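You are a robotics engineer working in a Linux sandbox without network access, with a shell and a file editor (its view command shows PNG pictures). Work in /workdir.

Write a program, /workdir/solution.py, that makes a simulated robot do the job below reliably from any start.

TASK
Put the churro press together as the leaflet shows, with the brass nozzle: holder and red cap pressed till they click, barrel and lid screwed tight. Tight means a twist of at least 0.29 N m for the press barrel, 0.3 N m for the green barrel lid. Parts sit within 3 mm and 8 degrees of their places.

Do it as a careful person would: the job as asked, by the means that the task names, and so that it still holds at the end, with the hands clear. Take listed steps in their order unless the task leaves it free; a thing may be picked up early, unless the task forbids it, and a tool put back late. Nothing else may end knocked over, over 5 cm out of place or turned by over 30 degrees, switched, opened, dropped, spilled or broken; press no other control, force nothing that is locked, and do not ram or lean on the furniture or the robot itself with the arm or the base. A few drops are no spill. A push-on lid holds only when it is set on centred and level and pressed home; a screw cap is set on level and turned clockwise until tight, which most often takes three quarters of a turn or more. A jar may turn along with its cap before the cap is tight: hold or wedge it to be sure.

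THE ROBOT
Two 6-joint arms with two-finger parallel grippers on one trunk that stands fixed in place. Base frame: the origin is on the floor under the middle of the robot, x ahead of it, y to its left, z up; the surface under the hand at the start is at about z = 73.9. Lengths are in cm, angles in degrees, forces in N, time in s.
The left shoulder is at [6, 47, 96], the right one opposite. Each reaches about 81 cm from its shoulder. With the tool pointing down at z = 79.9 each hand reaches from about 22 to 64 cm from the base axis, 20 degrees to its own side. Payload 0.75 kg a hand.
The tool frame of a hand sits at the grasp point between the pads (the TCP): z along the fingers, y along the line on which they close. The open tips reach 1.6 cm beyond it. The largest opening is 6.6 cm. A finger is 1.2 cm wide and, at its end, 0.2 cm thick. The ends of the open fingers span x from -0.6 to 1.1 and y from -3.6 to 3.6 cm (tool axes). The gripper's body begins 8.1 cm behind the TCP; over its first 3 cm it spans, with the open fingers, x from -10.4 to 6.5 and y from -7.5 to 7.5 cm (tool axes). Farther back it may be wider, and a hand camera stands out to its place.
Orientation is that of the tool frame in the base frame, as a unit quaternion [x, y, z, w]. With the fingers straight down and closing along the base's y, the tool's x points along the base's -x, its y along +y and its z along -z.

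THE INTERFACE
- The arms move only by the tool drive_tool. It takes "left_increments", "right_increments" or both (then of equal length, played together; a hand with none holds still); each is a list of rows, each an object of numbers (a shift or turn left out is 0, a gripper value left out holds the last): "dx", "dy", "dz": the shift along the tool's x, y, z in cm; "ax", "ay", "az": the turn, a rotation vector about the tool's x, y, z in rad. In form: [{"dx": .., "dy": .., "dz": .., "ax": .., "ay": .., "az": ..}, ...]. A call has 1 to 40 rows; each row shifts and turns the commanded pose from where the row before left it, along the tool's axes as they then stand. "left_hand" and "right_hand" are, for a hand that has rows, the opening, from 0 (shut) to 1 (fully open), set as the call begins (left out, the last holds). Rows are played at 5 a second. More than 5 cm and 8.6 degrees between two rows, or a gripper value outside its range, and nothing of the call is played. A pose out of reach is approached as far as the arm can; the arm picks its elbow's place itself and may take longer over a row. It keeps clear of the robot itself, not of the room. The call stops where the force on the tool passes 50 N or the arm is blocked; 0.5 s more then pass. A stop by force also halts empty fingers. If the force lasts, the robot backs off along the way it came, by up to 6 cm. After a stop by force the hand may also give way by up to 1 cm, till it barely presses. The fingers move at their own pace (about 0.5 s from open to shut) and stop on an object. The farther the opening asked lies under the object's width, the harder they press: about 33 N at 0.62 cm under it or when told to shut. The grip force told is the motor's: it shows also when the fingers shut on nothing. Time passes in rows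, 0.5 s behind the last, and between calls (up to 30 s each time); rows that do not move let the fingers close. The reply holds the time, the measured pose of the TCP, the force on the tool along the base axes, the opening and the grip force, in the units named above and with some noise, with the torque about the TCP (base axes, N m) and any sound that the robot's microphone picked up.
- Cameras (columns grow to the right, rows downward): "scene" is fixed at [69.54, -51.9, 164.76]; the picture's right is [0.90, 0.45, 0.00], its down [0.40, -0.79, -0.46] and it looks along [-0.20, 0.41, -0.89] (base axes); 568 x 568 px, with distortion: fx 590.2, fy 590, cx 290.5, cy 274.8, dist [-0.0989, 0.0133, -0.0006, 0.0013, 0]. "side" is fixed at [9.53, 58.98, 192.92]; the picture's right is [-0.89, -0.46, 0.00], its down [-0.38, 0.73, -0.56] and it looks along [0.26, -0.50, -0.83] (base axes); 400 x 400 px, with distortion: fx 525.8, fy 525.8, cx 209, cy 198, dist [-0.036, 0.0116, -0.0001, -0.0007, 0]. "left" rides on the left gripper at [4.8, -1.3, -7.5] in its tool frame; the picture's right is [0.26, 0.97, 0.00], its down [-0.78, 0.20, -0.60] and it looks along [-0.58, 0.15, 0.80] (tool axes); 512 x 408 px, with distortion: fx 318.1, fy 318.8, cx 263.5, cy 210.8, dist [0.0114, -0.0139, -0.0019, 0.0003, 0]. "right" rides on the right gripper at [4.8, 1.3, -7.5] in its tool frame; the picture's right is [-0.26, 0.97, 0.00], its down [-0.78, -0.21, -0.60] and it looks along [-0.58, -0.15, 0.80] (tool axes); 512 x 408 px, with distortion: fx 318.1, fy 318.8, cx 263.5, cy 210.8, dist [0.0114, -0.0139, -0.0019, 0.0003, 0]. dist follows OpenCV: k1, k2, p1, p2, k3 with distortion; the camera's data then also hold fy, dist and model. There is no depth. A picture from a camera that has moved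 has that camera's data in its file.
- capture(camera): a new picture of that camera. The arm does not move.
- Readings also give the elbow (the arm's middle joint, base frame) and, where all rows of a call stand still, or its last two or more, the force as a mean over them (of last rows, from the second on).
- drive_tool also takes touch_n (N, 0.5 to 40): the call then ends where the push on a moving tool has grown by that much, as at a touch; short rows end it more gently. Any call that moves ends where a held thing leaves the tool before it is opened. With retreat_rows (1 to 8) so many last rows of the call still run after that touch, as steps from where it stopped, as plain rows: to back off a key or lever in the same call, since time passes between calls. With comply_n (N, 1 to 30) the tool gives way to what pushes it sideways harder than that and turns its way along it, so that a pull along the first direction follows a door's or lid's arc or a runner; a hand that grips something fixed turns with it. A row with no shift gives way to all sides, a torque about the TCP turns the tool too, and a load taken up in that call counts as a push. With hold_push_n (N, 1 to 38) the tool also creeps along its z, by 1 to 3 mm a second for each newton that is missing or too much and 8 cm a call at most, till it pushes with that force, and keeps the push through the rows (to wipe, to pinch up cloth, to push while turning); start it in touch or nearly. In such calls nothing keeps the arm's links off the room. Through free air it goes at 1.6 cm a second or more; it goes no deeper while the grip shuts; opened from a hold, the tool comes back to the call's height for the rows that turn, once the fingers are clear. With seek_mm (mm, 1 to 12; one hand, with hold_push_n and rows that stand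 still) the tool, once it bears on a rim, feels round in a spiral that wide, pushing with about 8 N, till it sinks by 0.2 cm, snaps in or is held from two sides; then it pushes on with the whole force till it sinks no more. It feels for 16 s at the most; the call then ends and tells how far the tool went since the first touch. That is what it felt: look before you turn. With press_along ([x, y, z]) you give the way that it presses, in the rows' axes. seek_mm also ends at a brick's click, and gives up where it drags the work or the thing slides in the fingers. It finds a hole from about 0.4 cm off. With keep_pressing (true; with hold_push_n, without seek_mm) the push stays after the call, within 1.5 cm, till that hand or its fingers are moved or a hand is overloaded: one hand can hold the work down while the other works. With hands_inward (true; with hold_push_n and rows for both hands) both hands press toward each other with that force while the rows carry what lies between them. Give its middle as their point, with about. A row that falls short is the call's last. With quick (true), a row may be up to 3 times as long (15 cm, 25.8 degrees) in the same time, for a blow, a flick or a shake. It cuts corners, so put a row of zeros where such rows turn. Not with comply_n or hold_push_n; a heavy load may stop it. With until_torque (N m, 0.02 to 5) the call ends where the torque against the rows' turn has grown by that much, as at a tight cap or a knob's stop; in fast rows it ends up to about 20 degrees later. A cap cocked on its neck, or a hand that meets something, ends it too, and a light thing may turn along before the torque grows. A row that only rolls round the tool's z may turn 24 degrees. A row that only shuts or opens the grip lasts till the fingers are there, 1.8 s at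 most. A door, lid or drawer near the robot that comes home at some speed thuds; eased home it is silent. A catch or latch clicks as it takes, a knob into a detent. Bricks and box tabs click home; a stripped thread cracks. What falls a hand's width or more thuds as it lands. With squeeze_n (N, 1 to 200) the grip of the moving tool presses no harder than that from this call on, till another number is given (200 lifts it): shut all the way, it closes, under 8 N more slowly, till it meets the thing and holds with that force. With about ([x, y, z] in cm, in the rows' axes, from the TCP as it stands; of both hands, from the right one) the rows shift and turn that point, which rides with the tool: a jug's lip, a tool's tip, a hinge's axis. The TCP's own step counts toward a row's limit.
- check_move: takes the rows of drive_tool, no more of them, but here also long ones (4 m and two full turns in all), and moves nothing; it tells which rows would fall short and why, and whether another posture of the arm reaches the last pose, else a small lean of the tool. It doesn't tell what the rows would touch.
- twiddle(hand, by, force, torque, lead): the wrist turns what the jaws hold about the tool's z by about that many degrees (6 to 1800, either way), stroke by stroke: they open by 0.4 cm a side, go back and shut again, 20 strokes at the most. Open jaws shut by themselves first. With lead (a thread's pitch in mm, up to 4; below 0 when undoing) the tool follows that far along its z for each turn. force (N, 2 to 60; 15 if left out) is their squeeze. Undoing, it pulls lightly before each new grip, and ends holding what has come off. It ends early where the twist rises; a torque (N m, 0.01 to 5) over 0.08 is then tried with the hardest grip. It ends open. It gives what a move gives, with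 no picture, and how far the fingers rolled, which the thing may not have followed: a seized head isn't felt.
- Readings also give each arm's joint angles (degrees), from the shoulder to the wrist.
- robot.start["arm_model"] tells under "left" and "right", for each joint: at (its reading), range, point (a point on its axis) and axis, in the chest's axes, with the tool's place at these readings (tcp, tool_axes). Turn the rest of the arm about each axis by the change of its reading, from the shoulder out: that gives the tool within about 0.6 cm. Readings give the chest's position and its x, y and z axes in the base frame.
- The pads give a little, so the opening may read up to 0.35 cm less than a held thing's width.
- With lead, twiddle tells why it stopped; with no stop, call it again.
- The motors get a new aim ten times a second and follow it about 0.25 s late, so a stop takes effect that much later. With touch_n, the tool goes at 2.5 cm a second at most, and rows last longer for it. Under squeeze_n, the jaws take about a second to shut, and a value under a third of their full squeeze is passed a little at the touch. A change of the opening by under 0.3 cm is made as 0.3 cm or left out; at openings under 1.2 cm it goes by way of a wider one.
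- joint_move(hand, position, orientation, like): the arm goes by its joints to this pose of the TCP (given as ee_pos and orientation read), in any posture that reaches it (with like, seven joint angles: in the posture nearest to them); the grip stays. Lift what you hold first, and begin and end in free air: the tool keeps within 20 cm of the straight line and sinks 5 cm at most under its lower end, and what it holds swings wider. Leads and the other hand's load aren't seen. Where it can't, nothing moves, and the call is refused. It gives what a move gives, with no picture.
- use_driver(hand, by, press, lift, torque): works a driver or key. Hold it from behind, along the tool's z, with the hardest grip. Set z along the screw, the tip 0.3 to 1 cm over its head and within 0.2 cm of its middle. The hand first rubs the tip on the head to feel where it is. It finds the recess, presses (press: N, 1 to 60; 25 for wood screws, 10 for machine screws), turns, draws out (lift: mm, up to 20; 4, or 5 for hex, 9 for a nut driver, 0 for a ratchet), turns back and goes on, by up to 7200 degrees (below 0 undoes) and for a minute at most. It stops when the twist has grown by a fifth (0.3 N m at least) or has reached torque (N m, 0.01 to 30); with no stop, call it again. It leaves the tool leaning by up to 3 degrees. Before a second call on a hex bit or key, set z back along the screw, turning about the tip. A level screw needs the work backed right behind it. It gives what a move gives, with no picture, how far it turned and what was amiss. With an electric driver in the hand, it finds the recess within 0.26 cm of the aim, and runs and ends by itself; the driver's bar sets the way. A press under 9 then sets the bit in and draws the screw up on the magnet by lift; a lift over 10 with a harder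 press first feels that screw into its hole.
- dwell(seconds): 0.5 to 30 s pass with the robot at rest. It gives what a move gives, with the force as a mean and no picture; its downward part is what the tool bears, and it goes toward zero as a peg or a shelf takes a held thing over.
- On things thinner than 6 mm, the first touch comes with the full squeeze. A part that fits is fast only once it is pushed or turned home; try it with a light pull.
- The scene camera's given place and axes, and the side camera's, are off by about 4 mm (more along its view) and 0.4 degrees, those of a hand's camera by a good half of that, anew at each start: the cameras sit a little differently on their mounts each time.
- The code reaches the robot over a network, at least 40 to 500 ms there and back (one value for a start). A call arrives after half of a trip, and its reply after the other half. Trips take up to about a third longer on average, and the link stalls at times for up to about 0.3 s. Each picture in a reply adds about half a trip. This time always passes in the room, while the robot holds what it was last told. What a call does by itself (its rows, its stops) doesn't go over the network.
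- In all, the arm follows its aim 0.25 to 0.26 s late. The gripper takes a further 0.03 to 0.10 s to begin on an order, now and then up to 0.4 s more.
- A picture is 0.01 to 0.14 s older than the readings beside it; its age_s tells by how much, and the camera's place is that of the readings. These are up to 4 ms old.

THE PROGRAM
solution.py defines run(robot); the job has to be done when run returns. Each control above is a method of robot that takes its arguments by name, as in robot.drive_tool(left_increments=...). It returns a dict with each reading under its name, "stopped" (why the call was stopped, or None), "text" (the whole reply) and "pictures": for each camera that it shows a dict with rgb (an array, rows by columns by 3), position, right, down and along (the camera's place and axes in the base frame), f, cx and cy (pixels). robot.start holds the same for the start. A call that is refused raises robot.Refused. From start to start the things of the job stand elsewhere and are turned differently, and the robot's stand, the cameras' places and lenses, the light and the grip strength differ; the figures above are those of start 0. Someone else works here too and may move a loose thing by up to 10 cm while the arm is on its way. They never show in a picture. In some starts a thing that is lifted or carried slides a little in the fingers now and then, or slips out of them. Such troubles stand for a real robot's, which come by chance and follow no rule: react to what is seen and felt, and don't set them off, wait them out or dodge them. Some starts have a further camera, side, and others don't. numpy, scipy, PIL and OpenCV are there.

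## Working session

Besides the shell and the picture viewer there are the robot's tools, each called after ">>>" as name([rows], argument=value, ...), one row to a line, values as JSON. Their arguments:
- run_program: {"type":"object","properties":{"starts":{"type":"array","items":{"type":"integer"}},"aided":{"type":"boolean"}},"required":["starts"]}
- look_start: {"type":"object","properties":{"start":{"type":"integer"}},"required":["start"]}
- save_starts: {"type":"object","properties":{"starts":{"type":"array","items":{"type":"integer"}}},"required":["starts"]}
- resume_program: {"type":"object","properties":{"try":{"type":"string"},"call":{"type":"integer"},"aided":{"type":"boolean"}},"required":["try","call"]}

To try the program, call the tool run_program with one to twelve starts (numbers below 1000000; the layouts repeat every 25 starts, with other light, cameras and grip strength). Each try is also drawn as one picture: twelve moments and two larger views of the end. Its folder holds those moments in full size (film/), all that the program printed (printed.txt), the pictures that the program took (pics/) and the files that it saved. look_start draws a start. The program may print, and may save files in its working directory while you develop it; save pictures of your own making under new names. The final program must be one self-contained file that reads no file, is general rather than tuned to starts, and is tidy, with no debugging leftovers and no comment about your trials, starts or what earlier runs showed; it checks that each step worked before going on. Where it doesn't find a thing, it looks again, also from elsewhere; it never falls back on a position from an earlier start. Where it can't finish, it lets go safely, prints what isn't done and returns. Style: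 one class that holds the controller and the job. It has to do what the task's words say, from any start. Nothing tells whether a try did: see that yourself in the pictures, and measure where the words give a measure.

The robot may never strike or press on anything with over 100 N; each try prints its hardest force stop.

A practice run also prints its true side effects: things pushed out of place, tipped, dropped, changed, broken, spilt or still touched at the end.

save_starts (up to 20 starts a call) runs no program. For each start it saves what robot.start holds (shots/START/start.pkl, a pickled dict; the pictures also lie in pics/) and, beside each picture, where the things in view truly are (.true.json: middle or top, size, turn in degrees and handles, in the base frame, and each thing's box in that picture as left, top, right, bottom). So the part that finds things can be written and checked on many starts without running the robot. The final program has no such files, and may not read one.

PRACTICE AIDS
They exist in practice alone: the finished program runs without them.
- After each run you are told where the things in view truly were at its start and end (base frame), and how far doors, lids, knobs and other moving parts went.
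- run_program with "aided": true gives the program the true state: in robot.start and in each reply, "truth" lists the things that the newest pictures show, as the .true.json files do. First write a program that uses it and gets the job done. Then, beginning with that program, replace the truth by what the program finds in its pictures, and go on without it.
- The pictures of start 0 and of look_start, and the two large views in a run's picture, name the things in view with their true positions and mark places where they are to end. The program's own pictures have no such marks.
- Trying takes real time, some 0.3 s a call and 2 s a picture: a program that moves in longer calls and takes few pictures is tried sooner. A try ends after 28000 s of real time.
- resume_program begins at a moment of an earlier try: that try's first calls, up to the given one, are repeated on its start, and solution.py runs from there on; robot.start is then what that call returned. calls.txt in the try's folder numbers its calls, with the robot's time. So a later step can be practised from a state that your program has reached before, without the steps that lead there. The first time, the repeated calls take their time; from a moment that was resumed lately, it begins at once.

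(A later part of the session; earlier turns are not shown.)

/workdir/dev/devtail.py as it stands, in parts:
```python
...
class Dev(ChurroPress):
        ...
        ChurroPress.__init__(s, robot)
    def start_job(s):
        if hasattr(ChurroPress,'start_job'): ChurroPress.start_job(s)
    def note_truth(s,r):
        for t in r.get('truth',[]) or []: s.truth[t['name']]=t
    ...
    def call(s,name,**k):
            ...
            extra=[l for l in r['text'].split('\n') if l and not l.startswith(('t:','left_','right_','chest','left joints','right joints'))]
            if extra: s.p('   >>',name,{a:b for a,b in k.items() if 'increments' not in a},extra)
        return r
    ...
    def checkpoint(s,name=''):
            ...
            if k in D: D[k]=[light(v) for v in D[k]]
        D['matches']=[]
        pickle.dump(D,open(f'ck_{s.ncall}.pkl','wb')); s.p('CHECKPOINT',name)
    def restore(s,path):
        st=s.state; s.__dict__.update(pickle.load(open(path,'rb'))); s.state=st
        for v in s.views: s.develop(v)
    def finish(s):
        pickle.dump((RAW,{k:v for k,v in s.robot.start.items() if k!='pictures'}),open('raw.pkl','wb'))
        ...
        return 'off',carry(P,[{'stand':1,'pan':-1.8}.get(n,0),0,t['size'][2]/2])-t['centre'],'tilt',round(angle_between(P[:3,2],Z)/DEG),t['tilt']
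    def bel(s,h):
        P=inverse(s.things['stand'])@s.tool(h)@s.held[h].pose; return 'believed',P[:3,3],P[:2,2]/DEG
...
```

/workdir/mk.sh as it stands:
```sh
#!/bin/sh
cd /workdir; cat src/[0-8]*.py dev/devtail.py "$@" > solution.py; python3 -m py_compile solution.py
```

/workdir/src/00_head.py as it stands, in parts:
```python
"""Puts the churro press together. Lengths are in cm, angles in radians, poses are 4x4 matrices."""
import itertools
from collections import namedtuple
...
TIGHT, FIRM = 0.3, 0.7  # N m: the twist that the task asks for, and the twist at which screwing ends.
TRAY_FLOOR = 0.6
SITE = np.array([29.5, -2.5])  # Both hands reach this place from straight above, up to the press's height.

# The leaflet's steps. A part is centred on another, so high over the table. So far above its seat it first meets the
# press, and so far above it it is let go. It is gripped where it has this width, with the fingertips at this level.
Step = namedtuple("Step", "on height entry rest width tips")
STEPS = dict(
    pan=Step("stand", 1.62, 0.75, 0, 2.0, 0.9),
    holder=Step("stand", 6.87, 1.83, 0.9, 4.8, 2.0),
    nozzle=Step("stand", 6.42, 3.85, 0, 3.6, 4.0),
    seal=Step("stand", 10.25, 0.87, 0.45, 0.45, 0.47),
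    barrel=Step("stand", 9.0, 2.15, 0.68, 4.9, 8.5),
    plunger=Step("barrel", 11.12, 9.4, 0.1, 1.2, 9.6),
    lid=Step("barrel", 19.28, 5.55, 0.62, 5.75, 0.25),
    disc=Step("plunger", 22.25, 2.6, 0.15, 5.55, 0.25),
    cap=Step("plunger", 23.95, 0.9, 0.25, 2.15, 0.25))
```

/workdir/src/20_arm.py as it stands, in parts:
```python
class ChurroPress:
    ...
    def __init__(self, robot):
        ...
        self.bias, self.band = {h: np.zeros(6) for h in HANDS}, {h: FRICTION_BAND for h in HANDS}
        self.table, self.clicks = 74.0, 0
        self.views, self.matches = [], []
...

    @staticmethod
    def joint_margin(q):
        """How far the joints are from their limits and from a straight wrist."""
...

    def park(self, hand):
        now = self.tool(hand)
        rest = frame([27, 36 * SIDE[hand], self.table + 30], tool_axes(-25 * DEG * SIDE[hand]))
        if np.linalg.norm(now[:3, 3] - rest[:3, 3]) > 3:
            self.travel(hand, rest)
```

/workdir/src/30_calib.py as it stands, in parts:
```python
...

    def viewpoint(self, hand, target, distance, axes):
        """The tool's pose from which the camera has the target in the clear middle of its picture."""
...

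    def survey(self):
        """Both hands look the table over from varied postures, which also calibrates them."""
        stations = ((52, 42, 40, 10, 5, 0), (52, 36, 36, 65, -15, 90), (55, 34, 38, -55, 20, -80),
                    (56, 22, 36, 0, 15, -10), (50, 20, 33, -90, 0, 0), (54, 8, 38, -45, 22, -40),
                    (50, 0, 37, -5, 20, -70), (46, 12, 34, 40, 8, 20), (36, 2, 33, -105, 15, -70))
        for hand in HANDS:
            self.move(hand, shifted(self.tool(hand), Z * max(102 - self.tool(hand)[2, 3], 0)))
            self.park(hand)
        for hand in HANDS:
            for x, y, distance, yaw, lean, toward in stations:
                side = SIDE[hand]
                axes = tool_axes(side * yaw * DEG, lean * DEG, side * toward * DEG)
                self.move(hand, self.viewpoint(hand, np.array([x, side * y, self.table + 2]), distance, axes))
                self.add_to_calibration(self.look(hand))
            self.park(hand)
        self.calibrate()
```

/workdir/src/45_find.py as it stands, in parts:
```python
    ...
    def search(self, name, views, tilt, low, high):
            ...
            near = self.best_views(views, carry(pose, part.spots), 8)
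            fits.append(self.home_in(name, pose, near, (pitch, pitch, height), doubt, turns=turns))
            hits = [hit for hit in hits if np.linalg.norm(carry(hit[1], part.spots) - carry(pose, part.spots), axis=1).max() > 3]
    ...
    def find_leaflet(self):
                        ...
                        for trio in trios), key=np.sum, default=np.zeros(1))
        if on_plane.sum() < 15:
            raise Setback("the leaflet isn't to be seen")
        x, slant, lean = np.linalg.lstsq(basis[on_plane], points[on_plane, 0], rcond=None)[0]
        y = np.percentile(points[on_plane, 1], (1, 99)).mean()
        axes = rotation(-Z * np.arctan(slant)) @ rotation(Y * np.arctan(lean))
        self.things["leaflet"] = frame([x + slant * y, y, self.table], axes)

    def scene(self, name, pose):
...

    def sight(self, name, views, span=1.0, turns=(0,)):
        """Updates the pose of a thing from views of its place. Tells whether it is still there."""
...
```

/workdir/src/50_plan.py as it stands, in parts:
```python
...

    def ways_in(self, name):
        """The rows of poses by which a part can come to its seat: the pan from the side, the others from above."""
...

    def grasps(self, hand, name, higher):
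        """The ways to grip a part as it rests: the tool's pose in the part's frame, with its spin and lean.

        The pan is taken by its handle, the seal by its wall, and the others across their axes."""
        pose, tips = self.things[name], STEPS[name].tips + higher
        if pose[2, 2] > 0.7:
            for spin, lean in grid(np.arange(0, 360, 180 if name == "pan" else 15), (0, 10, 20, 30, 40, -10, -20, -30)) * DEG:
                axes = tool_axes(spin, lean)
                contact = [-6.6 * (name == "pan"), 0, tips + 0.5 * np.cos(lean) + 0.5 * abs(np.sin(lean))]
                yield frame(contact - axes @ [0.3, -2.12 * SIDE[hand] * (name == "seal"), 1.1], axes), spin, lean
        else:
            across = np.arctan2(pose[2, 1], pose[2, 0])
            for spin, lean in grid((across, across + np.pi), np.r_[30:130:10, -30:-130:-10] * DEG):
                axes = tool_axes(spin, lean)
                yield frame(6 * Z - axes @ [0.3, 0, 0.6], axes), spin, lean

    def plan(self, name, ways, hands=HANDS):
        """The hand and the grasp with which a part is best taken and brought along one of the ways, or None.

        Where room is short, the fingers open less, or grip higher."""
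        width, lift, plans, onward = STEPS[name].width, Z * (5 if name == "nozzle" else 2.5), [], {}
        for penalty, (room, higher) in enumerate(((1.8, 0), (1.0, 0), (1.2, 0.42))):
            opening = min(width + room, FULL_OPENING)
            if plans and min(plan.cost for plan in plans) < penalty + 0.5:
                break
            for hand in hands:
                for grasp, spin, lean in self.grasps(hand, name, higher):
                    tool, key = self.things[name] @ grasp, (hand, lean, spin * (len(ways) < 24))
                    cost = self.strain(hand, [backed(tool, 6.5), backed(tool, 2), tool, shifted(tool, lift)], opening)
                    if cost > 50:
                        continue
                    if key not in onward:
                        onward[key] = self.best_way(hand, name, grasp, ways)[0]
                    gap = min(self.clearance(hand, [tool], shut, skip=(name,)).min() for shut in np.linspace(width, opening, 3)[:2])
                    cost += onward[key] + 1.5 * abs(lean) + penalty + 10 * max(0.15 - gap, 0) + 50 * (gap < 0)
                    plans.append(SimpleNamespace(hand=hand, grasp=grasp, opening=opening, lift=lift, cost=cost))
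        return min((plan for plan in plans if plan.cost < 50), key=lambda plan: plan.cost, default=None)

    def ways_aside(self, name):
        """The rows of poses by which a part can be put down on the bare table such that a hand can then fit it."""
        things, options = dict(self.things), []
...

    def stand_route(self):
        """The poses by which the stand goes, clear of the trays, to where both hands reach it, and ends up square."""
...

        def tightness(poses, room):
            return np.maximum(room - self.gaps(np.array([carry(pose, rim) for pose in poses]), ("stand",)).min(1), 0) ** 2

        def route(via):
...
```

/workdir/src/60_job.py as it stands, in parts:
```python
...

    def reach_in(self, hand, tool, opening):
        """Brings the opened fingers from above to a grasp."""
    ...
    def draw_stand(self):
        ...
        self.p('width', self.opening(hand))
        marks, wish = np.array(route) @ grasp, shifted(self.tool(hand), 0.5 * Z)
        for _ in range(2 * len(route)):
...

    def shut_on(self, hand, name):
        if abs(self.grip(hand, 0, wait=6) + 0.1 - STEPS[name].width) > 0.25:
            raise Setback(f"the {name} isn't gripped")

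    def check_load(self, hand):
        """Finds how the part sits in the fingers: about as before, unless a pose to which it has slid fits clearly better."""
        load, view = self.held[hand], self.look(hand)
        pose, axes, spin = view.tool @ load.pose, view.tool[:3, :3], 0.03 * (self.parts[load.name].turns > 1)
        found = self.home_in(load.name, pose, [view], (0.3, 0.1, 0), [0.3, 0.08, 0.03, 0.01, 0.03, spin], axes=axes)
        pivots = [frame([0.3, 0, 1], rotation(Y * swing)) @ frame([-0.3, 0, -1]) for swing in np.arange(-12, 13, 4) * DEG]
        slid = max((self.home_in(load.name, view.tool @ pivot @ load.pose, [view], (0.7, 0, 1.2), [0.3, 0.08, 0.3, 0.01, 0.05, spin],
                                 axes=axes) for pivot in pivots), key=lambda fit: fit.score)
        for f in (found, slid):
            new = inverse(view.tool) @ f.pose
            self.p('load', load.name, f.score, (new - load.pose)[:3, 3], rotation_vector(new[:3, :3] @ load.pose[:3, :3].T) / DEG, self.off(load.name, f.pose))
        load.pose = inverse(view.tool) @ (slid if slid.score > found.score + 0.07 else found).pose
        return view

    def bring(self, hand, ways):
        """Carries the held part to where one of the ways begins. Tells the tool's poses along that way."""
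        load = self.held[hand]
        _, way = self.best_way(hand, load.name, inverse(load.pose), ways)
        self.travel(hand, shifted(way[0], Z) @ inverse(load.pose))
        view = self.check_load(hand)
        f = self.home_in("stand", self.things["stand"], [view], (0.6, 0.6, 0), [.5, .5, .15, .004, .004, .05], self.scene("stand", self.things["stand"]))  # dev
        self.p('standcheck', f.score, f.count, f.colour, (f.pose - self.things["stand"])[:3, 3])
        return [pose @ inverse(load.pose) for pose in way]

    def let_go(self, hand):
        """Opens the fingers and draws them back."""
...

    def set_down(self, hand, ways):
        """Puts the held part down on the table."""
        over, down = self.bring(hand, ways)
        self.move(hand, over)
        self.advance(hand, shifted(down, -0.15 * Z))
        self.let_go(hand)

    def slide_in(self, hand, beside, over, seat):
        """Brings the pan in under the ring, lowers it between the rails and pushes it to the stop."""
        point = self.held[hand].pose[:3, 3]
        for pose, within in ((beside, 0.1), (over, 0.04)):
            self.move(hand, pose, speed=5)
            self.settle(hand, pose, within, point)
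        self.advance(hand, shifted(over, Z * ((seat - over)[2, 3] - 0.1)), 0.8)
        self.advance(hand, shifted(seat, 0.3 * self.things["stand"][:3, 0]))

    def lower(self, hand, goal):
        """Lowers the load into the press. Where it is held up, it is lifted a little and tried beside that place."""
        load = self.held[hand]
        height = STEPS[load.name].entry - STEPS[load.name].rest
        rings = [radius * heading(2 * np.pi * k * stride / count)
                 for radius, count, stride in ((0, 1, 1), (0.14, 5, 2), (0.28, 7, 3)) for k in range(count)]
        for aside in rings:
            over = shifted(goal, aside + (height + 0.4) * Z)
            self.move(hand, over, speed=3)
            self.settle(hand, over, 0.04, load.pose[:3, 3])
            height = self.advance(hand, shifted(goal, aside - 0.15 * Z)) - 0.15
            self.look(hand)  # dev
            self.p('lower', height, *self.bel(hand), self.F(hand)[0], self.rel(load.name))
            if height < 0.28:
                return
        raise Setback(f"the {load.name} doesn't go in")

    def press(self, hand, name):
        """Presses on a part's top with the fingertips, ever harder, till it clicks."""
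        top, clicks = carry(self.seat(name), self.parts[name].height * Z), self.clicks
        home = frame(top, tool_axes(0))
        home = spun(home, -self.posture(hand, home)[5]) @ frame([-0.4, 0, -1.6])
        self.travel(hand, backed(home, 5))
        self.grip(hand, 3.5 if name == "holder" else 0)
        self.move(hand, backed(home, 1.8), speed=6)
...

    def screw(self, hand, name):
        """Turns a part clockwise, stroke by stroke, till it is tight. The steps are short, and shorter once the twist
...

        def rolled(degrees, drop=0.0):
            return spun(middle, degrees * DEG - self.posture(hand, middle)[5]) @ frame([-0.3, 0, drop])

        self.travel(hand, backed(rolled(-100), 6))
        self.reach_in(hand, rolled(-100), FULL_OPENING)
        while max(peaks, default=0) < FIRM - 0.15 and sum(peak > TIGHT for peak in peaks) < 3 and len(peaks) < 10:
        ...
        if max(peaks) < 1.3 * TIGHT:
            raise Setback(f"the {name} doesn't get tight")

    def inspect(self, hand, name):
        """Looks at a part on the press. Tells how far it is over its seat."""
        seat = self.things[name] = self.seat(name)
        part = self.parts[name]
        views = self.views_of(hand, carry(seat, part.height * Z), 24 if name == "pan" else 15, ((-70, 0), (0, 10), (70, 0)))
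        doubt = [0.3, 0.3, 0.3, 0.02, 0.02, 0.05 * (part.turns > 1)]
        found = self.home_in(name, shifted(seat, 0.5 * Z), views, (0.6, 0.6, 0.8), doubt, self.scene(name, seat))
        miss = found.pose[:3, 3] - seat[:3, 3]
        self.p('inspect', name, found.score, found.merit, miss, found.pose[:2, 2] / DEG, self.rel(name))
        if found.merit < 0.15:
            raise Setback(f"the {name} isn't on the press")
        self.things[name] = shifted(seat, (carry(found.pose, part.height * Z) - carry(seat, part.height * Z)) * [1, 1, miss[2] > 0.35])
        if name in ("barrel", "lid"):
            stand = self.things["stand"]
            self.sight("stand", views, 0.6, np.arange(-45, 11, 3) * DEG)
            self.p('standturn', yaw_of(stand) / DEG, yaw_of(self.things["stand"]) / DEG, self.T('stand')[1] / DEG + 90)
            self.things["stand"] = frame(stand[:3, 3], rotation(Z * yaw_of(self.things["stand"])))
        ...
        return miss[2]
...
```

```bash
cd /workdir && cp -r src src_033 && python3 - <<'E'
exec(open('dev/sub.py').read())
between('00',"# The leaflet's steps.",None,'''# The leaflet's steps. A part is centred on another, so high over the table. So far above its seat it first meets the
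# press, and so far above it it is let go. It is gripped where it has this width, with the fingertips at this level.
Step = namedtuple("Step", "on height entry rest width tips")
STEPS = dict(
    pan=Step("stand", 1.62, 0.75, 0, 2.1, 0.9),
    holder=Step("stand", 6.87, 1.83, 0.9, 4.8, 2.0),
    nozzle=Step("holder", 6.42, 3.85, 0, 3.6, 4.0),
    seal=Step("holder", 10.25, 0.87, 0.45, 0.45, 0.47),
    barrel=Step("holder", 9.0, 2.15, 0.68, 4.9, 8.5),
    plunger=Step("barrel", 11.12, 9.4, 0.1, 1.2, 9.6),
    lid=Step("barrel", 19.28, 5.55, 0.62, 5.75, 0.25),
    disc=Step("plunger", 22.25, 2.6, 0.15, 5.5, 0.25),
    cap=Step("plunger", 23.95, 0.9, 0.25, 2.15, 0.25))
PRESSED, SCREWED = ("holder", "cap"), ("barrel", "lid")
''')
between('20',"        self.table, self.clicks","    # -----",'''        self.table, self.cloud, self.views, self.matches = 74.0, None, [], []
        self.parts, self.things, self.held = press_parts(), {}, {h: None for h in HANDS}
        self.done, self.doubted, self.clicks = [], [], 0

''')
between('20',"    def park(",None,'''    def park(self, hand):
        """Takes a hand out of the way, to where its camera watches the stand."""
        rest = frame([27, 36 * SIDE[hand], self.table + 30], tool_axes(-65 * DEG * SIDE[hand]))
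        if np.linalg.norm(self.miss(hand, rest)) > 3:
            self.travel(hand, rest)
''')
between('30',"    def survey(",None,'''    def survey(self):
        """Both hands look the table over from varied postures. The first such views also calibrate the arms."""
        stations = ((52, 42, 40, 10, 5, 0), (52, 36, 36, 65, -15, 90), (55, 34, 38, -55, 20, -80),
                    (56, 22, 36, 0, 15, -10), (50, 20, 33, -90, 0, 0), (54, 8, 38, -45, 22, -40),
                    (50, 0, 37, -5, 20, -70), (46, 12, 34, 40, 8, 20), (36, 2, 33, -105, 15, -70))
        views, farther = [], len(self.views) / 9 if self.cloud is None else 5 * ("barrel" in self.done)
        for hand in HANDS:
            self.park(hand)
        for hand, side in SIDE.items():
            for x, y, distance, yaw, lean, toward in stations:
                axes = tool_axes(side * yaw * DEG, lean * DEG, side * toward * DEG)
                views += self.view_from(hand, np.array([x, side * y, self.table + 2]), distance + farther, axes)
            self.park(hand)
        if self.cloud is None:
            for view in views:
                self.add_to_calibration(view)
            self.calibrate()
        return views
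''')
between('30',"    def viewpoint(","    def survey(",'''    def view_from(self, hand, target, distance, axes):
        """A list of the view, if it can be had, with the target in the clear middle of the picture."""
        sight = np.array([4.8, -1.3 * SIDE[hand], -7.5]) + distance * unit([-0.36, 0.13 * SIDE[hand], 0.92])
        pose = self.within_reach(hand, frame(target - axes @ sight, axes))
        if pose is None or self.clearance(hand, [pose], FULL_OPENING).min() < 2:
            return []
        self.travel(hand, pose)
        return [self.look(hand)]

    def views_of(self, hand, target, distance, slants=((-70, 0), (0, 10), (70, 0))):
        """Views of a place from slants: pairs of a turn off the arm's own bearing and a lean, in degrees."""
        x, y, _ = target - self.shoulder[hand]
        self.park(OTHER[hand])
        return [view for turn, lean in np.array(slants) * DEG
                for view in self.view_from(hand, target, distance, tool_axes(np.arctan2(y, x) + turn, lean))]

''')
between('45',"    def sight(",None,'''    def borne_out(self, name, found):
        """Whether a fit is too good for chance. Long straight edges fit by chance more easily."""
        return found.score > (0.45 if self.parts[name].size > 7.5 else 0.34)

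    def sight(self, name, views, span=1.0, turns=(0,)):
        """Updates the pose of a thing from views of its place. Tells whether it is still there."""
        part, pose = self.parts[name], self.things[name]
        tilt = 0.04 if name == "nozzle" or abs(pose[2, 2]) < 0.7 else 0.004
        doubt = [0.5, 0.5, 0.15, tilt, tilt, 0.05 * (part.turns > 1 or abs(pose[2, 2]) < 0.7)]
        found = self.home_in(name, pose, views, (span, span, 0), doubt, self.scene(name, pose), turns)
        self.p('sight', name, found.score, found.edges, found.colour, (found.pose - pose)[:3, 3], self.off(name, found.pose))
        there = self.borne_out(name, found) and found.colour > 0.12
        if there:
            self.things[name] = found.pose
        return there

    def check_places(self, hand, names):
        """Makes sure that nobody has moved these things, as far as the hand sees them. Each is doubted once a step."""
        view = self.look(hand)
        for name in (name for name in names if name not in self.done + self.doubted):
            pose = self.things[name]
            found = self.fit(name, pose, [view], [0.3, 0.3, 0.1, 0.004, 0.004, 0.01], self.scene(name, pose))
            self.p('place', name, found.score, found.count)
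            if found.count > 60 and not self.borne_out(name, found):
                self.doubted.append(name)
                raise Setback(f"the {name} isn't where it was")

    def find(self, name, views, low, high, tilts):
        """Searches the views for a thing between two corners of the table. Tells whether it is there."""
        fits = [self.search(name, views, tilt, low, high) for tilt in tilts]
        found = max(filter(None, fits), key=lambda fit: fit.merit * fit.score, default=None)
        self.p('find', name, *[np.array([f.merit, f.score]) for f in fits if f], self.off(name, found and found.pose))
        if found and found.merit > 0.2 and self.borne_out(name, found):
            self.things[name] = found.pose
        return name in self.things

    def tilts(self, name):
        """The tilts, in degrees, at which a thing can rest."""
        return [0, *filter(None, [self.parts[name].lying])]

    def find_things(self, names):
        """Surveys the table and finds these things: near where they were, or on their tray's side of the stand, else
        anywhere in new views."""
        views, before, missing = self.survey(), {name: self.things.pop(name, None) for name in names}, {}
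        self.things["platform"] = frame(self.table * Z)
        self.find_leaflet()
        for name, pose in before.items():
            side = 0 if name == "stand" else 1 if name in ("left_tray", "pan", "seal", "nozzle", "steel_nozzle") else -1
            place = np.array([51, self.things.get("stand", frame(6 * Y))[1, 3] + 24 * side])
            place = place if pose is None else carry(pose, self.parts[name].middle)[:2]
            if not self.find(name, views, place - [16, 20], place + [16, 20], self.tilts(name)):
                missing[name] = place
        for name, place in missing.items():
            self.find_again(name, place)

    def find_again(self, name, place):
        """Looks for a thing in new views, round a place and then all over the table, and makes sure of it from near."""
        views = []
        for places in (np.array([place]), grid((28, 52), (-42, -14, 14, 42))):
            for x, y in places:
                views += self.views_of(self.nearer_hand(y), np.array([x, y, self.table]), 36, ((-50, 5), (0, 15), (50, 5)))
            if self.find(name, views, places.min(0) - 15, places.max(0) + 15, self.tilts(name)):
                middle = carry(self.things[name], self.parts[name].middle)
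                self.reseat()
                if self.sight(name, self.views_of(self.nearer_hand(middle[1]), middle, 24) or views):
                    return
                del self.things[name]
        if name in STEPS or name == "stand":
            raise Setback(f"the {name} isn't to be found")

    def nearer_hand(self, y):
        """The hand that looks at things on this side of the table."""
        hand = "left" if y > 0 else "right"
        return OTHER[hand] if self.held[hand] else hand
''')
E
```

```text
(no output)
```

```bash
cd /workdir && python3 - <<'E'
exec(open('dev/sub.py').read())
sub('45','''        if on_plane.sum() < 15:
            raise Setback("the leaflet isn't to be seen")
        x, slant, lean = np.linalg.lstsq(basis[on_plane], points[on_plane, 0], rcond=None)[0]
        y = np.percentile(points[on_plane, 1], (1, 99)).mean()
        axes = rotation(-Z * np.arctan(slant)) @ rotation(Y * np.arctan(lean))
        self.things["leaflet"] = frame([x + slant * y, y, self.table], axes)
''','''        if on_plane.sum() >= 15:
            x, slant, lean = np.linalg.lstsq(basis[on_plane], points[on_plane, 0], rcond=None)[0]
            y = np.percentile(points[on_plane, 1], (1, 99)).mean()
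            axes = rotation(-Z * np.arctan(slant)) @ rotation(Y * np.arctan(lean))
            self.things["leaflet"] = frame([x + slant * y, y, self.table], axes)
''')
sub('45','''        for name, place in missing.items():
''','''        self.reseat()
        for name, place in missing.items():
''')
sub('50','''    def ways_in(self''','''    def reseat(self):
        """What has been fitted goes where the stand goes."""
        for name in self.done if "stand" in self.things else ():
            self.things[name] = self.seat(name)

    def ways_in(self''')
between('50',"    def grasps(","    def stand_route(",'''    def grasps(self, hand, name, higher):
        """The ways to grip a part as it rests: how unfavourable each is, and the tool's pose in the part's frame.

        The pan is taken by its handle, the seal by its wall, and the others across their axes."""
        pose, tips = self.things[name], STEPS[name].tips
        if pose[2, 2] > 0.7:
            for spin, lean in grid(np.arange(0, 360, 180 if name == "pan" else 15), (0, 10, 20, 30, 40, -10, -20, -30)) * DEG:
                axes = tool_axes(spin, lean)
                contact = [-6.6 * (name == "pan"), 0, tips + higher + 0.5 * np.cos(lean) + 0.5 * abs(np.sin(lean))]
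                yield 1.5 * abs(lean), frame(contact - axes @ [0.3, -2.12 * SIDE[hand] * (name == "seal"), 1.1], axes)
        else:
            across, levels = np.arctan2(pose[2, 1], pose[2, 0]), (4.5, 6.5, tips + 0.9) if tips > 5 else (tips + 0.35,)
            for roll, half, lean, level in grid((0, 12, 24, -12, -24), (0, 180), np.r_[30:150:10, -30:-150:-10], levels):
                axes = tool_axes(across + (half + roll) * DEG, lean * DEG)
                drawback = (abs(lean) + 2 * abs(roll)) * DEG + 0.1 * abs(level - self.parts[name].middle[2])
                yield drawback, frame(level * Z - axes @ [0.3, 0, 0.6 + 1.3 * higher], axes)

    def plan(self, name, ways, hands=HANDS):
        """The hand and the grasp with which a part is best taken and brought along one of the ways, or None.

        Where room is short, the fingers open less, or grip higher."""
        width, lift, best, least = STEPS[name].width, Z * (5 if name == "nozzle" else 2.5), None, 50
        options = [(penalty + drawback, hand, grasp, min(width + room, FULL_OPENING))
                   for penalty, (room, higher) in enumerate(((1.8, 0), (1.0, 0), (1.2, 0.42)))
                   for hand in hands for drawback, grasp in self.grasps(hand, name, higher)]
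        for cost, hand, grasp, opening in sorted(options, key=lambda option: option[0]):
            if cost + 0.3 > least:
                break
            tool = self.things[name] @ grasp
            cost += self.strain(hand, [backed(tool, 6.5), backed(tool, 2), tool, shifted(tool, lift)], opening)
            if cost < least:
                gap = min(self.clearance(hand, [tool], shut, skip=(name,)).min() for shut in (width, (width + opening) / 2))
                cost += self.best_way(hand, name, grasp, ways)[0] + 10 * max(0.15 - gap, 0) + 50 * (gap < 0)
            if cost < least:
                least, best = cost, SimpleNamespace(hand=hand, grasp=grasp, opening=opening, lift=lift, cost=cost)
        return best

    def ways_aside(self, name):
        """The rows of poses by which a part can be put down on the bare table, upright or as it lies, such that a hand
        can then fit it."""
        things, part, options = dict(self.things), self.parts[name], []
        poses = self.resting(name, 0)[::4] + (self.resting(name, part.lying)[::4] if part.lying else [])
        for place, pose in itertools.product(grid([29], [-24, 22], [self.table]), poses):
            pose = self.things[name] = shifted(pose, place)
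            free = self.gaps(carry(pose, few(part.edges[:, :3], 60)) + 0.5 * Z, (name,)).min() > 0.4
            onward = free and self.plan(name, self.ways_in(name), ["left" if place[1] > 0 else "right"])
            for spin in np.arange(0, 360, 360 if name == "pan" else 180 if name == "holder" else 12) * DEG if onward else ():
                options.append([shifted(spun(pose, spin), 3 * Z), spun(pose, spin)])
        self.things = things
        return options

''')
sub('50','''self.gaps(np.array([carry(pose, rim) for pose in poses]), ("stand",)).min(1), 0) ** 2''','''self.gaps(points, ("stand", "pan")).min(1), 0) ** 2''')
sub('50','''        def tightness(poses, room):
''','''        def tightness(poses, room):
            points = np.array([carry(pose, rim) for pose in poses])
''')
sub('50','("stand", "pan")','("stand", *self.done)')

between('60',"    def start_job(","    def reach_in(","")
between('60',"        marks, wish = np.array(route)","    def shut_on(",'''        self.things["stand"] = route[self.drag(hand, np.array(route) @ grasp)]
        self.grip(hand, 2.4)
        self.move(hand, backed(self.tool(hand), 6), speed=6)
        self.grip(hand, FULL_OPENING)
        self.reseat()
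        self.sight("stand", [self.look(hand)], 2, np.arange(-24, 25, 3) * DEG)

    def drag(self, hand, marks):
        """Drags what the hand grips along a row of its poses, and tells at which of them it ends.

        The arm is soft across its own bearing. Where it can't pull hard enough that way, it also rubs to and fro."""
        wish, rub = shifted(self.tool(hand), 0.5 * Z), 0.0
        for _ in range(3 * len(marks)):
            tool = self.tool(hand)
            nearest = np.linalg.norm(marks[:, :2, 3] - tool[:2, 3], axis=1).argmin()
            mark = marks[min(nearest + 2, len(marks) - 1)]
            miss, turn = (mark - tool)[:3, 3] * [1, 1, 0], np.clip(0.6 * yaw_of(mark @ inverse(tool)), -3 * DEG, 3 * DEG)
            if nearest + 2 >= len(marks) and np.linalg.norm(miss) < 0.7:
                break
            across = unit(np.cross(Z, tool[:3, 3] - self.shoulder[hand]))
            outward, lead = np.cross(across, Z), (wish - tool)[:3, 3] @ across
            pull = lead + np.clip(1.5 * miss @ across, -2, 2)
            rub = -np.copysign(1.2, rub) if abs(pull) > 4.3 else 0.0
            step = ((np.clip(pull, -4.3, 4.3) - lead) * across + np.clip(0.8 * miss @ outward + rub, -1.3, 1.3) * outward
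                    + np.clip(0.02 * (self.state[hand + "_force"][2] + 2), -0.1, 0.3) * Z)
            wish = frame(wish[:3, 3] + step, rotation(Z * turn) @ wish[:3, :3])
            self.strive(hand, shifted(wish, -step / 2), wish)
        self.strive(hand, *[shifted(self.tool(hand), (wish - self.tool(hand))[:3, 3] * rest) for rest in (0.6, 0.3, 0)])
        return nearest

    def place_stand(self):
        """Gets the stand to the site. There each hand measures it from three sides, and the left arm's calibration is
        made to agree with the right's."""
        if np.linalg.norm(self.things["stand"][:2, 3] - SITE) > 4 and not self.on_press("holder"):
            self.draw_stand()
        places = []
        for hand in ("right", "left"):
            if not self.sight("stand", self.views_of(hand, carry(self.things["stand"], 6 * Z), 20 + 14 * self.on_press("barrel"))):
                raise Setback("the stand isn't where it should be")
            places.append(self.things["stand"][:3, 3])
        self.error["left"][12:15] += places[0] - places[1]
        self.things["stand"] = frame(places[0], rotation(Z * yaw_of(self.things["stand"])))
        self.reseat()

    def take(self, name, plan, ways):
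        """Looks at a part's place from above and at the part from near, plans anew, and picks it up."""
        hand, before = plan.hand, self.things[name]
        near = backed(before @ plan.grasp, 6.5)
        above = self.within_reach(hand, shifted(near, Z * max(self.table + 19 - near[2, 3], 0)))
        self.park(OTHER[hand])
        self.travel(hand, near if above is None else above)
        self.check_places(hand, [name] + [other for other, _ in self.scene(name, before)])
        self.travel(hand, near)
        self.check_places(OTHER[hand], ["stand"])
        views = [self.look(hand)]
        if not self.sight(name, views):
            raise Setback(f"the {name} isn't where it was")
        for other, pose in self.scene(name, before):
            if "tray" in other and distance_to(self.parts[other].solids, carry(inverse(pose), before[:3, 3])) < 3:
                self.sight(other, views, 0.6)
        plan = self.plan(name, ways, [hand]) or plan
        self.p('TAKE', name, hand, np.arccos(-plan.grasp[2, 2]) / DEG, plan.opening, plan.cost)
        if angle_between((self.things[name] @ plan.grasp)[:3, 0], self.tool(hand)[:3, 0]) > 8 * DEG:
            self.travel(hand, backed(self.things[name] @ plan.grasp, 6.5))
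            self.sight(name, views + [self.look(hand)])
        tool = self.things[name] @ plan.grasp
        self.reach_in(hand, tool, plan.opening)
        x, _, z = self.miss(hand, tool) @ tool[:3, :3]
        self.shut_on(hand, name)
        self.p('width', self.opening(hand), self.state[hand + '_grip_force'], self.miss(hand, tool))
        self.held[hand] = SimpleNamespace(name=name, pose=shifted(inverse(plan.grasp), [x, 0, z]))
        del self.things[name]
        self.move(hand, shifted(tool, plan.lift), speed=4)
        self.check_load(hand)

''')
between('60',"    def shut_on(","    def let_go(",'''    def shut_on(self, hand, name):
        if abs(self.grip(hand, 0, wait=6) + 0.1 - STEPS[name].width) > 0.25:
            raise Setback(f"the fingers shut to {self.opening(hand):.2f} cm on the {name}")

    def check_load(self, hand):
        """Finds how the part sits in the fingers: about as before, unless a pose to which it has slid fits clearly better."""
        load, view = self.held[hand], self.look(hand)
        pose, axes, spin = view.tool @ load.pose, view.tool[:3, :3], 0.03 * (self.parts[load.name].turns > 1)
        scene = self.scene(load.name, pose)
        found = self.home_in(load.name, pose, [view], (0.3, 0.1, 0), [0.3, 0.08, 0.03, 0.01, 0.03, spin], scene, axes=axes)
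        pivots = [frame([0.3, 0, 1], rotation(Y * swing)) @ frame([-0.3, 0, -1]) for swing in np.arange(-12, 13, 4) * DEG]
        slid = max((self.home_in(load.name, view.tool @ pivot @ load.pose, [view], (0.7, 0, 1.2),
                                 [0.3, 0.08, 0.3, 0.01, 0.05, spin], scene, axes=axes) for pivot in pivots), key=lambda fit: fit.score)
        self.pload(view, load, found, slid)  # dev
        load.pose = inverse(view.tool) @ (slid if slid.score > found.score + 0.07 else found).pose
        return view

    def bring(self, hand, ways):
        """Carries the held part to just over where the easiest of the ways begins, and tells that way."""
        load = self.held[hand]
        strain, way = self.best_way(hand, load.name, inverse(load.pose), ways)
        if np.isinf(strain):
            raise Setback(f"the {hand} hand can't bring the {load.name} there")
        self.travel(hand, shifted(way[0], Z * max(self.table + 11 - way[0][2, 3], 0.5)) @ inverse(load.pose))
        return way

''')
between('60',"    def set_down(","    @staticmethod\n    def stroke_ends",'''    def set_down(self, hand, ways):
        """Puts the held part down on the table."""
        way = self.bring(hand, ways)
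        self.check_load(hand)
        over, down = np.array(way) @ inverse(self.held[hand].pose)
        self.move(hand, over, speed=8)
        self.advance(hand, shifted(down, -0.15 * Z))
        self.let_go(hand)

    def slide_in(self, hand, way):
        """Brings the pan in under the ring, lowers it between the rails and pushes it to the stop."""
        self.check_load(hand)
        (beside, over, seat), point = np.array(way) @ inverse(self.held[hand].pose), self.held[hand].pose[:3, 3]
        for pose, within in ((beside, 0.1), (over, 0.04)):
            self.move(hand, pose, speed=5)
            self.settle(hand, pose, within, point)
        self.advance(hand, shifted(over, Z * ((seat - over)[2, 3] - 0.1)), 0.8)
        self.advance(hand, shifted(seat, 0.3 * self.things["stand"][:3, 0]))

    def line_up(self, hand):
        """Sees the load and the press under it in one picture. Tells how far the press shows beside where it was."""
        name, view = STEPS[self.held[hand].name].on, self.check_load(hand)
        pose = self.things[name]
        found = self.fit(name, pose, [view], [0.15, 0.15, 0.02, 0.002, 0.002, 0.02 * (name == "stand")], self.scene(name, pose))
        self.p('lineup', found.score, found.count, (found.pose - pose)[:2, 3])
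        return (found.pose - pose)[:3, 3] * [1, 1, 0] * (found.score > 0.45 and found.count > 25)

    def lower(self, hand, rest):
        """Lowers the load into the press. Where it is held up, it is lifted a little and tried beside that place."""
        load, step = self.held[hand], STEPS[self.held[hand].name]
        height = step.entry - step.rest
        rings = [radius * heading(2 * np.pi * k * stride / count)
                 for radius, count, stride in ((0, 2, 1), (0.14, 5, 2), (0.28, 7, 3)) for k in range(count)]
        for aside in rings:
            goal = shifted(rest, self.line_up(hand) + aside) @ inverse(load.pose)
            over = shifted(goal, (height + 0.35) * Z)
            self.move(hand, over, speed=3)
            self.settle(hand, over, 0.04, load.pose[:3, 3])
            if self.advance(hand, shifted(goal, max(height - 0.8, -0.15) * Z), 0.45) < 0.5 and height > 0.65:
                self.advance(hand, shifted(goal, -0.15 * Z))
            height = -self.miss(hand, goal)[2]
            self.look(hand)  # dev
            self.p('lower', height, *self.bel(hand), self.F(hand)[0], self.rel(load.name))
            if height < 0.28:
                return
            self.move(hand, shifted(goal, (height + 0.7) * Z), speed=3)
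        raise Setback(f"the {load.name} doesn't go in")

    def from_above(self, point, leans=(0,)):
        """The hand, and its pose, that best reach down to a point on the press, leaning outward if they must."""
        options = []
        for lean, hand in itertools.product(np.array(leans) * DEG, ("right", "left")):
            x, y, _ = point - self.shoulder[hand]
            pose = frame(point, tool_axes(np.arctan2(y, x), lean))
            options.append((min(self.leeway(hand, backed(pose, 6)), 4 * DEG), hand, pose))
        return max(options, key=lambda option: option[0])[1:]

    def press(self, name):
        """Presses on a part's top with the fingertips, ever harder, till it clicks."""
        hand, home = self.from_above(carry(self.seat(name), self.parts[name].height * Z), (0, 5, 10, 15))
        home, clicks = home @ frame([-0.4, 0, -1.6]), self.clicks
        self.park(OTHER[hand])
        self.travel(hand, backed(home, 4))
        self.grip(hand, 3.5 if name == "holder" else 0)
        self.check_places(OTHER[hand], ["stand"])
        self.move(hand, backed(home, 1.8), speed=6)
        self.settle(hand, backed(home, 1.8))
        self.advance(hand, home, 0.7)
        for push in range(4, 64, 4):
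            self.strive(hand, home, push=push)
            if self.clicks > clicks or np.linalg.norm(self.state[hand + "_force"]) > 42:
                break
        self.p('push', hand, push, self.miss(hand, home), *self.F(hand))
        self.strive(hand, self.tool(hand))
        self.move(hand, backed(home, 4), speed=6)
        self.grip(hand, FULL_OPENING)
        if self.clicks == clicks:
            raise Setback(f"the {name} doesn't click")
        return hand

''')
between('60',"    def screw(","        def rolled(",'''    def screw(self, name):
        """Turns a part clockwise, stroke by stroke, till it is tight. The steps are short, and shorter once the twist
        rises, since fingers that slip round a tight part lever it over."""
        (hand, middle), peaks = self.from_above(carry(self.seat(name), (10.4 if name == "barrel" else 1.5) * Z)), []

''')
sub('60','''        self.travel(hand, backed(rolled(-100), 6))
''','''        self.park(OTHER[hand])
        self.travel(hand, backed(rolled(-100), 6))
        self.check_places(OTHER[hand], ["stand"])
''')
between('60','''            raise Setback(f"the {name} doesn't get tight")''',None,'''            raise Setback(f"the {name} doesn't get tight")
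        stand = self.things["stand"]
        self.sight("stand", [self.look(OTHER[hand])], 1.0, np.arange(-45, 11, 3) * DEG)
        self.p('standturn', yaw_of(stand) / DEG, yaw_of(self.things["stand"]) / DEG, self.T('stand')[1] / DEG + 90)
        self.things["stand"] = frame([*self.things["stand"][:2, 3], stand[2, 3]], rotation(Z * yaw_of(self.things["stand"])))
        return hand

    def on_press(self, name):
        """Whether a part was last seen or left over the stand's ring."""
        return name in self.things and np.linalg.norm((self.things[name] - self.things.get("stand", frame()))[:2, 3]) < 4

    def inspect(self, hand, name):
        """Looks at a part on the press, and takes down where it is."""
        seat = self.things[name] = self.seat(name)
        part = self.parts[name]
        views = self.views_of(hand, carry(seat, part.height * Z), 24 if name == "pan" else 15)
        doubt = [0.3, 0.3, 0.3, 0.02, 0.02, 0.05 * (part.turns > 1)]
        found = self.home_in(name, shifted(seat, 0.5 * Z), views, (0.6, 0.6, 0.8), doubt, self.scene(name, seat))
        miss = carry(found.pose, part.height * Z) - carry(seat, part.height * Z)
        self.p('inspect', name, len(views), found.score, found.merit, miss, found.pose[:2, 2] / DEG, self.rel(name))
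        if not self.borne_out(name, found):
            del self.things[name]
            raise Setback(f"the {name} isn't on the press")
        self.things[name] = shifted(seat, miss * [1, 1, miss[2] > 0.25])
        if name in ("lid", "disc"):
            self.things["plunger"] = shifted(self.things["plunger"], (self.things[name] - self.things["plunger"])[:3, 3] * [1, 1, 0])
            self.sight("plunger", views, 0.3)

    def sits(self, name, above=0.0):
        """Whether a part is in its place, or at most so far over it."""
        miss = (self.things[name] - self.seat(name))[:3, 3]
        return np.linalg.norm(miss[:2]) < (0.3 if name == "pan" else 0.8) and miss[2] < above + 0.33

    def put_in(self, name):
        """Fetches a part and puts it in its place. Where no hand can do that at one go, it is first laid aside."""
        ways = self.ways_in(name)
        plan = self.plan(name, ways)
        if not plan:
            aside = self.ways_aside(name)
            plan = aside and self.plan(name, aside)
            if plan:
                self.take(name, plan, aside)
                self.set_down(plan.hand, aside)
                self.find_again(name, carry(self.things.pop(name), self.parts[name].middle)[:2])
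                plan = self.plan(name, ways)
        if not plan:
            raise Setback(f"no hand can take the {name}")
        self.take(name, plan, ways)
        way = self.bring(plan.hand, ways)
        self.check_places(OTHER[plan.hand], ["stand"])
        if name == "pan":
            self.slide_in(plan.hand, way)
        else:
            self.lower(plan.hand, way[-1])
        self.let_go(plan.hand)
        return plan.hand

    def assemble(self, name):
        """One step of the leaflet."""
        if not self.sits(name, STEPS[name].rest * (name in PRESSED + SCREWED)):
            self.clicks = 0
            self.inspect(self.put_in(name), name)
        if name in PRESSED and not (self.clicks and self.sits(name)):
            self.inspect(self.press(name), name)
        if name in SCREWED:
            self.inspect(self.screw(name), name)
        if not self.sits(name):
            raise Setback(f"the {name} doesn't sit in its place")

    def free_hands(self):
        """Puts down what a hand still holds, and draws the hands back from what they touch."""
        for hand, load in self.held.items():
            tool = self.tool(hand)
            if load and self.grip(hand, 0) > 0.6 * STEPS[load.name].width:
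                clear = STEPS[load.name].entry + 1
                rise = np.clip((self.seat(load.name) - tool @ load.pose)[2, 3] + clear, 0, clear)
                self.move(hand, shifted(tool, rise * Z * (self.clearance(hand, [tool], 0, load).min() < 0.5)), speed=3)
                if load.name == "pan" and rise:
                    self.move(hand, shifted(self.tool(hand), 10 * SIDE[hand] * Y), speed=5)
                self.check_load(hand)
                self.set_down(hand, self.ways_aside(load.name))
            elif load or self.clearance(hand, [tool], self.opening(hand)).min() < 2:
                self.let_go(hand)
            self.grip(hand, FULL_OPENING)

    def get_bearings(self, name):
        """Finds all that is loose, places and measures the stand, and looks at what is on it."""
        self.free_hands()
        fitted = [part for part in STEPS if self.on_press(part)]
        self.find_things([thing for thing, part in self.parts.items() if part.colour and thing not in fitted + self.done])
        self.place_stand()
        for part in self.done[-1:] + [name] * (name in fitted):
            self.inspect(self.nearer_hand(self.things["stand"][1, 3]), part)

    def persist(self, name):
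        """Does a step. After a setback it gets its bearings anew and tries again."""
        self.doubted = []
        for attempt in range(TRIES):
            try:
                if attempt or not self.done:
                    self.get_bearings(name)
                self.checkpoint(name)  # dev
                return self.assemble(name)
            except Setback as setback:
                print(f"Setback with the {name}: {setback}.")
                self.p('SETBACK', setback)
                self.checkpoint()  # dev
        raise Setback(f"the {name} failed {TRIES} times")

    def withdraw(self):
        """Lets go and takes both hands clear, as far as that can be done."""
        with contextlib.suppress(Setback):
            self.free_hands()
        for hand in HANDS:
            with contextlib.suppress(Setback):
                if self.held[hand]:
                    self.advance(hand, shifted(self.tool(hand), (self.table - self.tool(hand)[2, 3]) * Z))
                    self.let_go(hand)
                self.park(hand)

    def run(self):
        try:
            for name in STEPS:
                if name in self.done: continue  # dev
                self.persist(name)
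                self.done.append(name)
        except Setback as setback:
            print(f"Not done: {', '.join(name for name in STEPS if name not in self.done)}; {setback}.")
        self.withdraw()
''')
sub('00','import itertools','import contextlib\nimport itertools')
sub('00','TRAY_FLOOR = 0.6\n','TRAY_FLOOR = 0.6\nTRIES = 4\n')
sub('dev/devtail.py',"    def bel(s,h):","""    def pload(s,view,load,found,slid):
        f=slid if slid.score>found.score+.07 else found; new=inverse(view.tool)@f.pose
        s.p('load',load.name,found.score,slid.score,(new-load.pose)[:3,3],rotation_vector(new[:3,:3]@load.pose[:3,:3].T)/DEG,s.off(load.name,f.pose))
    def bel(s,h):""")
sub('dev/devtail.py',"""    def start_job(s):
        if hasattr(ChurroPress,'start_job'): ChurroPress.start_job(s)
""","")
sub('dev/devtail.py',"        for v in s.views: s.develop(v)\n","")
sub('dev/devtail.py',"        D['matches']=[]\n","        D['matches']=[]; D['views']=[]\n")
sub('dev/devtail.py',"if extra: s.p(","if extra and not(len(extra)==1 and extra[0].startswith('stops so far')): s.p(")
E
cat > dev/plantest.py <<'E'
exec(open('/workdir/dev/off.py').read())
import time,os
for run in sys.argv[1:]:
    d,V=loadviews('runs/'+run,False); V=V[:18]; d.verbose=0; t0=time.time(); o=[]
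    if os.path.exists(f'ck/t_{run}.pkl'): d.things=pickle.load(open(f'ck/t_{run}.pkl','rb'))
    else:
        for v in V: d.develop(v)
        d.survey=lambda:V; d.find_again=lambda n,p:o.append('MISSING '+n)
        def note(*a):
            m=sorted([x[0]*x[1] for x in a[2:-1]])
            if m[-1]<.17 or len(m)>1 and m[0]>.55*m[1]: o.append(f'{a[1]}{np.array(a[2:-1]).ravel()}')
        d.p=note; d.find_things([n for n,p in d.parts.items() if p.colour]); T=V[-1].truth; pickle.dump(d.things,open(f'ck/t_{run}.pkl','wb'))
        for n in NAMES:
            if NAMES[n] in T and n in d.things and np.linalg.norm((carry(d.things[n],d.parts[n].middle)-T[NAMES[n]]['centre'])[:2])>1.5: o.append('WRONG '+n)
        o.append('%ds'%(time.time()-t0))
    r=d.stand_route(); d.things['stand']=r[-1]; t0=time.time()
    for n in STEPS:
        p=d.plan(n,d.ways_in(n))
        if not p: A=d.ways_aside(n); p=A and d.plan(n,A); o.append('aside%d'%len(A))
        if not p or p.cost>2.5: o.append('%s %s%d %.1f'%(n,p.hand[0],np.arccos(-p.grasp[2,2])/DEG+.5,p.cost) if p else n+' NONE')
        d.things[n]=d.seat(n)
    print(run,*o,'%ds'%(time.time()-t0),flush=True)
E
export OMP_NUM_THREADS=1 OPENBLAS_NUM_THREADS=1; (python3 dev/plantest.py 033_start{8,3,0,2,4} > /tmp/a.txt 2>&1 & python3 dev/plantest.py 033_start{13,6,7,9,16} > /tmp/b.txt 2>&1; wait); cat /tmp/a.txt /tmp/b.txt
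```

```text
033_start8 nozzle[0.33 0.41 0.25 0.31] 61s barrel r110 5.9 17s
033_start3 nozzle[0.32 0.42 0.11 0.33] 57s 17s
033_start0 plunger[0.48 0.55 0.41 0.4 ] 55s 15s
033_start2 plunger[0.41 0.44 0.36 0.35] nozzle[0.32 0.35 0.11 0.24] 54s 13s
033_start4 52s 18s
033_start13 cap[0.25 0.63 0.21 0.5 ] 61s barrel r100 5.7 14s
033_start6 cap[0.27 0.61 0.07 0.3 ] nozzle[0.3  0.45 0.09 0.25] WRONG pan WRONG nozzle WRONG steel_nozzle WRONG left_tray 53s 17s
033_start7 cap[0.42 0.53 0.33 0.42] 54s 14s
033_start9 53s 16s
033_start16 nozzle[0.36 0.43 0.1  0.25] 50s 13s
```

```bash
cd /workdir && ./log.sh 033_start6 | grep find | awk '{printf "%s %s %s %s %s %s|",$4,$5,$6,$7,$8,$9}'; python3 - <<'E'
exec(open('dev/sub.py').read())
sub('45',"(pitch, pitch, height), doubt, turns=turns))","(pitch, pitch, height), doubt, self.scene(name, pose), turns))")
sub('45',"key=lambda fit: fit.merit * fit.score, default","key=lambda fit: fit.merit * fit.score * (3 + fit.pose[2, 2]), default")
E
python3 - <<'E'
exec(open('/workdir/dev/off.py').read())
for s in (6,7):
    d=loadck(f'033_start{s}',42); print(); print(d.table,[d.error[h]/ERROR_SPREAD for h in HANDS])
d=offline(); d.travel=lambda h,p:print(h[0],p[:3,3].round(),end=' '); d.look=lambda h:0; d.cloud=1; d.park=lambda h:0; print(len(d.survey()))
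E
```

```text
stand [0.67] off [0.8 -1.15 0.05]|left_tray [0.51] off [1.01 -1.12 0.08]|right_tray [0.73] off [0.37 -1.21 -0.03]|pan [0.73] off [1.32 -1.11 0.]|barrel [0.56 0.17] off [0.51 -1.28|lid [0.6] off [0.39 -1.13 0.09]|disc [0.69] off [0.26 -1.24 0.15]|seal [0.42] off [1.15 -0.96 0.04]|cap [0.27] off [0.18 -0.97 0.03]|holder [0.54] off [0.49 -1.15 0.09]|plunger [0.47] off [0.33 -1.29 0.15]|steel_nozzle [0.48] off [1.11 -1.07 0.03]|nozzle [0.3] off [1.23 -1.22 0.08]|
74.91999999999922 [array([ 0.08,  0.1 , -0.13, -1.53, -1.21, -0.4 , -1.34, -0.09,  0.17,  0.25,  0.19,  0.  ,  0.  ,  1.12, -0.02, -0.52,  1.25, -0.17, -1.13,  0.35]), array([-0.  , -0.06,  0.08, -1.39, -0.18, -1.66,  0.22, -0.72, -0.28, -0.25, -0.98, -0.14, -0.  , -1.12,  0.02, -2.44, -1.4 ,  0.01,  0.16, -0.57])]

74.05999999999939 [array([-0.48,  0.19, -0.14,  0.72, -0.3 ,  0.71, -0.12,  0.3 ,  1.01, -0.67, -0.3 ,  0.06, -0.01,  0.04, -0.13,  0.8 , -0.48,  0.09, -0.14, -0.06]), array([-0.19,  0.14,  0.13, -0.  ,  0.42, -0.56, -0.43, -0.33, -0.67,  0.03, -0.91, -0.09,  0.01, -0.04,  0.13, -0.46, -1.16, -0.03, -0.17, -0.25])]
l [ 41.  36. 105.] l [ 52.  34. 103.] l [ 45.  48. 100.] l [41. 20. 99.] l [47. 27. 99.] l [38. 18. 98.] l [ 38.   6. 101.] l [39.  4. 99.] l [33. 15. 96.] r [ 41. -36. 105.] r [ 52. -34. 103.] r [ 45. -48. 100.] r [ 41. -20.  99.] r [ 47. -27.  99.] r [ 38. -18.  98.] r [ 38.  -6. 101.] r [39. -4. 99.] r [ 33. -15.  96.] 18
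```

```bash
cd /workdir && python3 - <<'E'
exec(open('dev/sub.py').read())
sub('45',"found.merit > 0.2 and","found.merit > 0.18 and")
E
./mk.sh dev/full.py; python3 -m pyflakes solution.py 2>/dev/null | head; python3 - <<'E'
import re
s=open('/workdir/solution.py').read()
used=set(re.findall(r'self\.(\w+)\(',s)); have=set(re.findall(r'def (\w+)\(',s)); print(used-have,[h for h in have if len(re.findall(r'\b'+h+r'\b',s))<2])
E
```

```text
set() []
```

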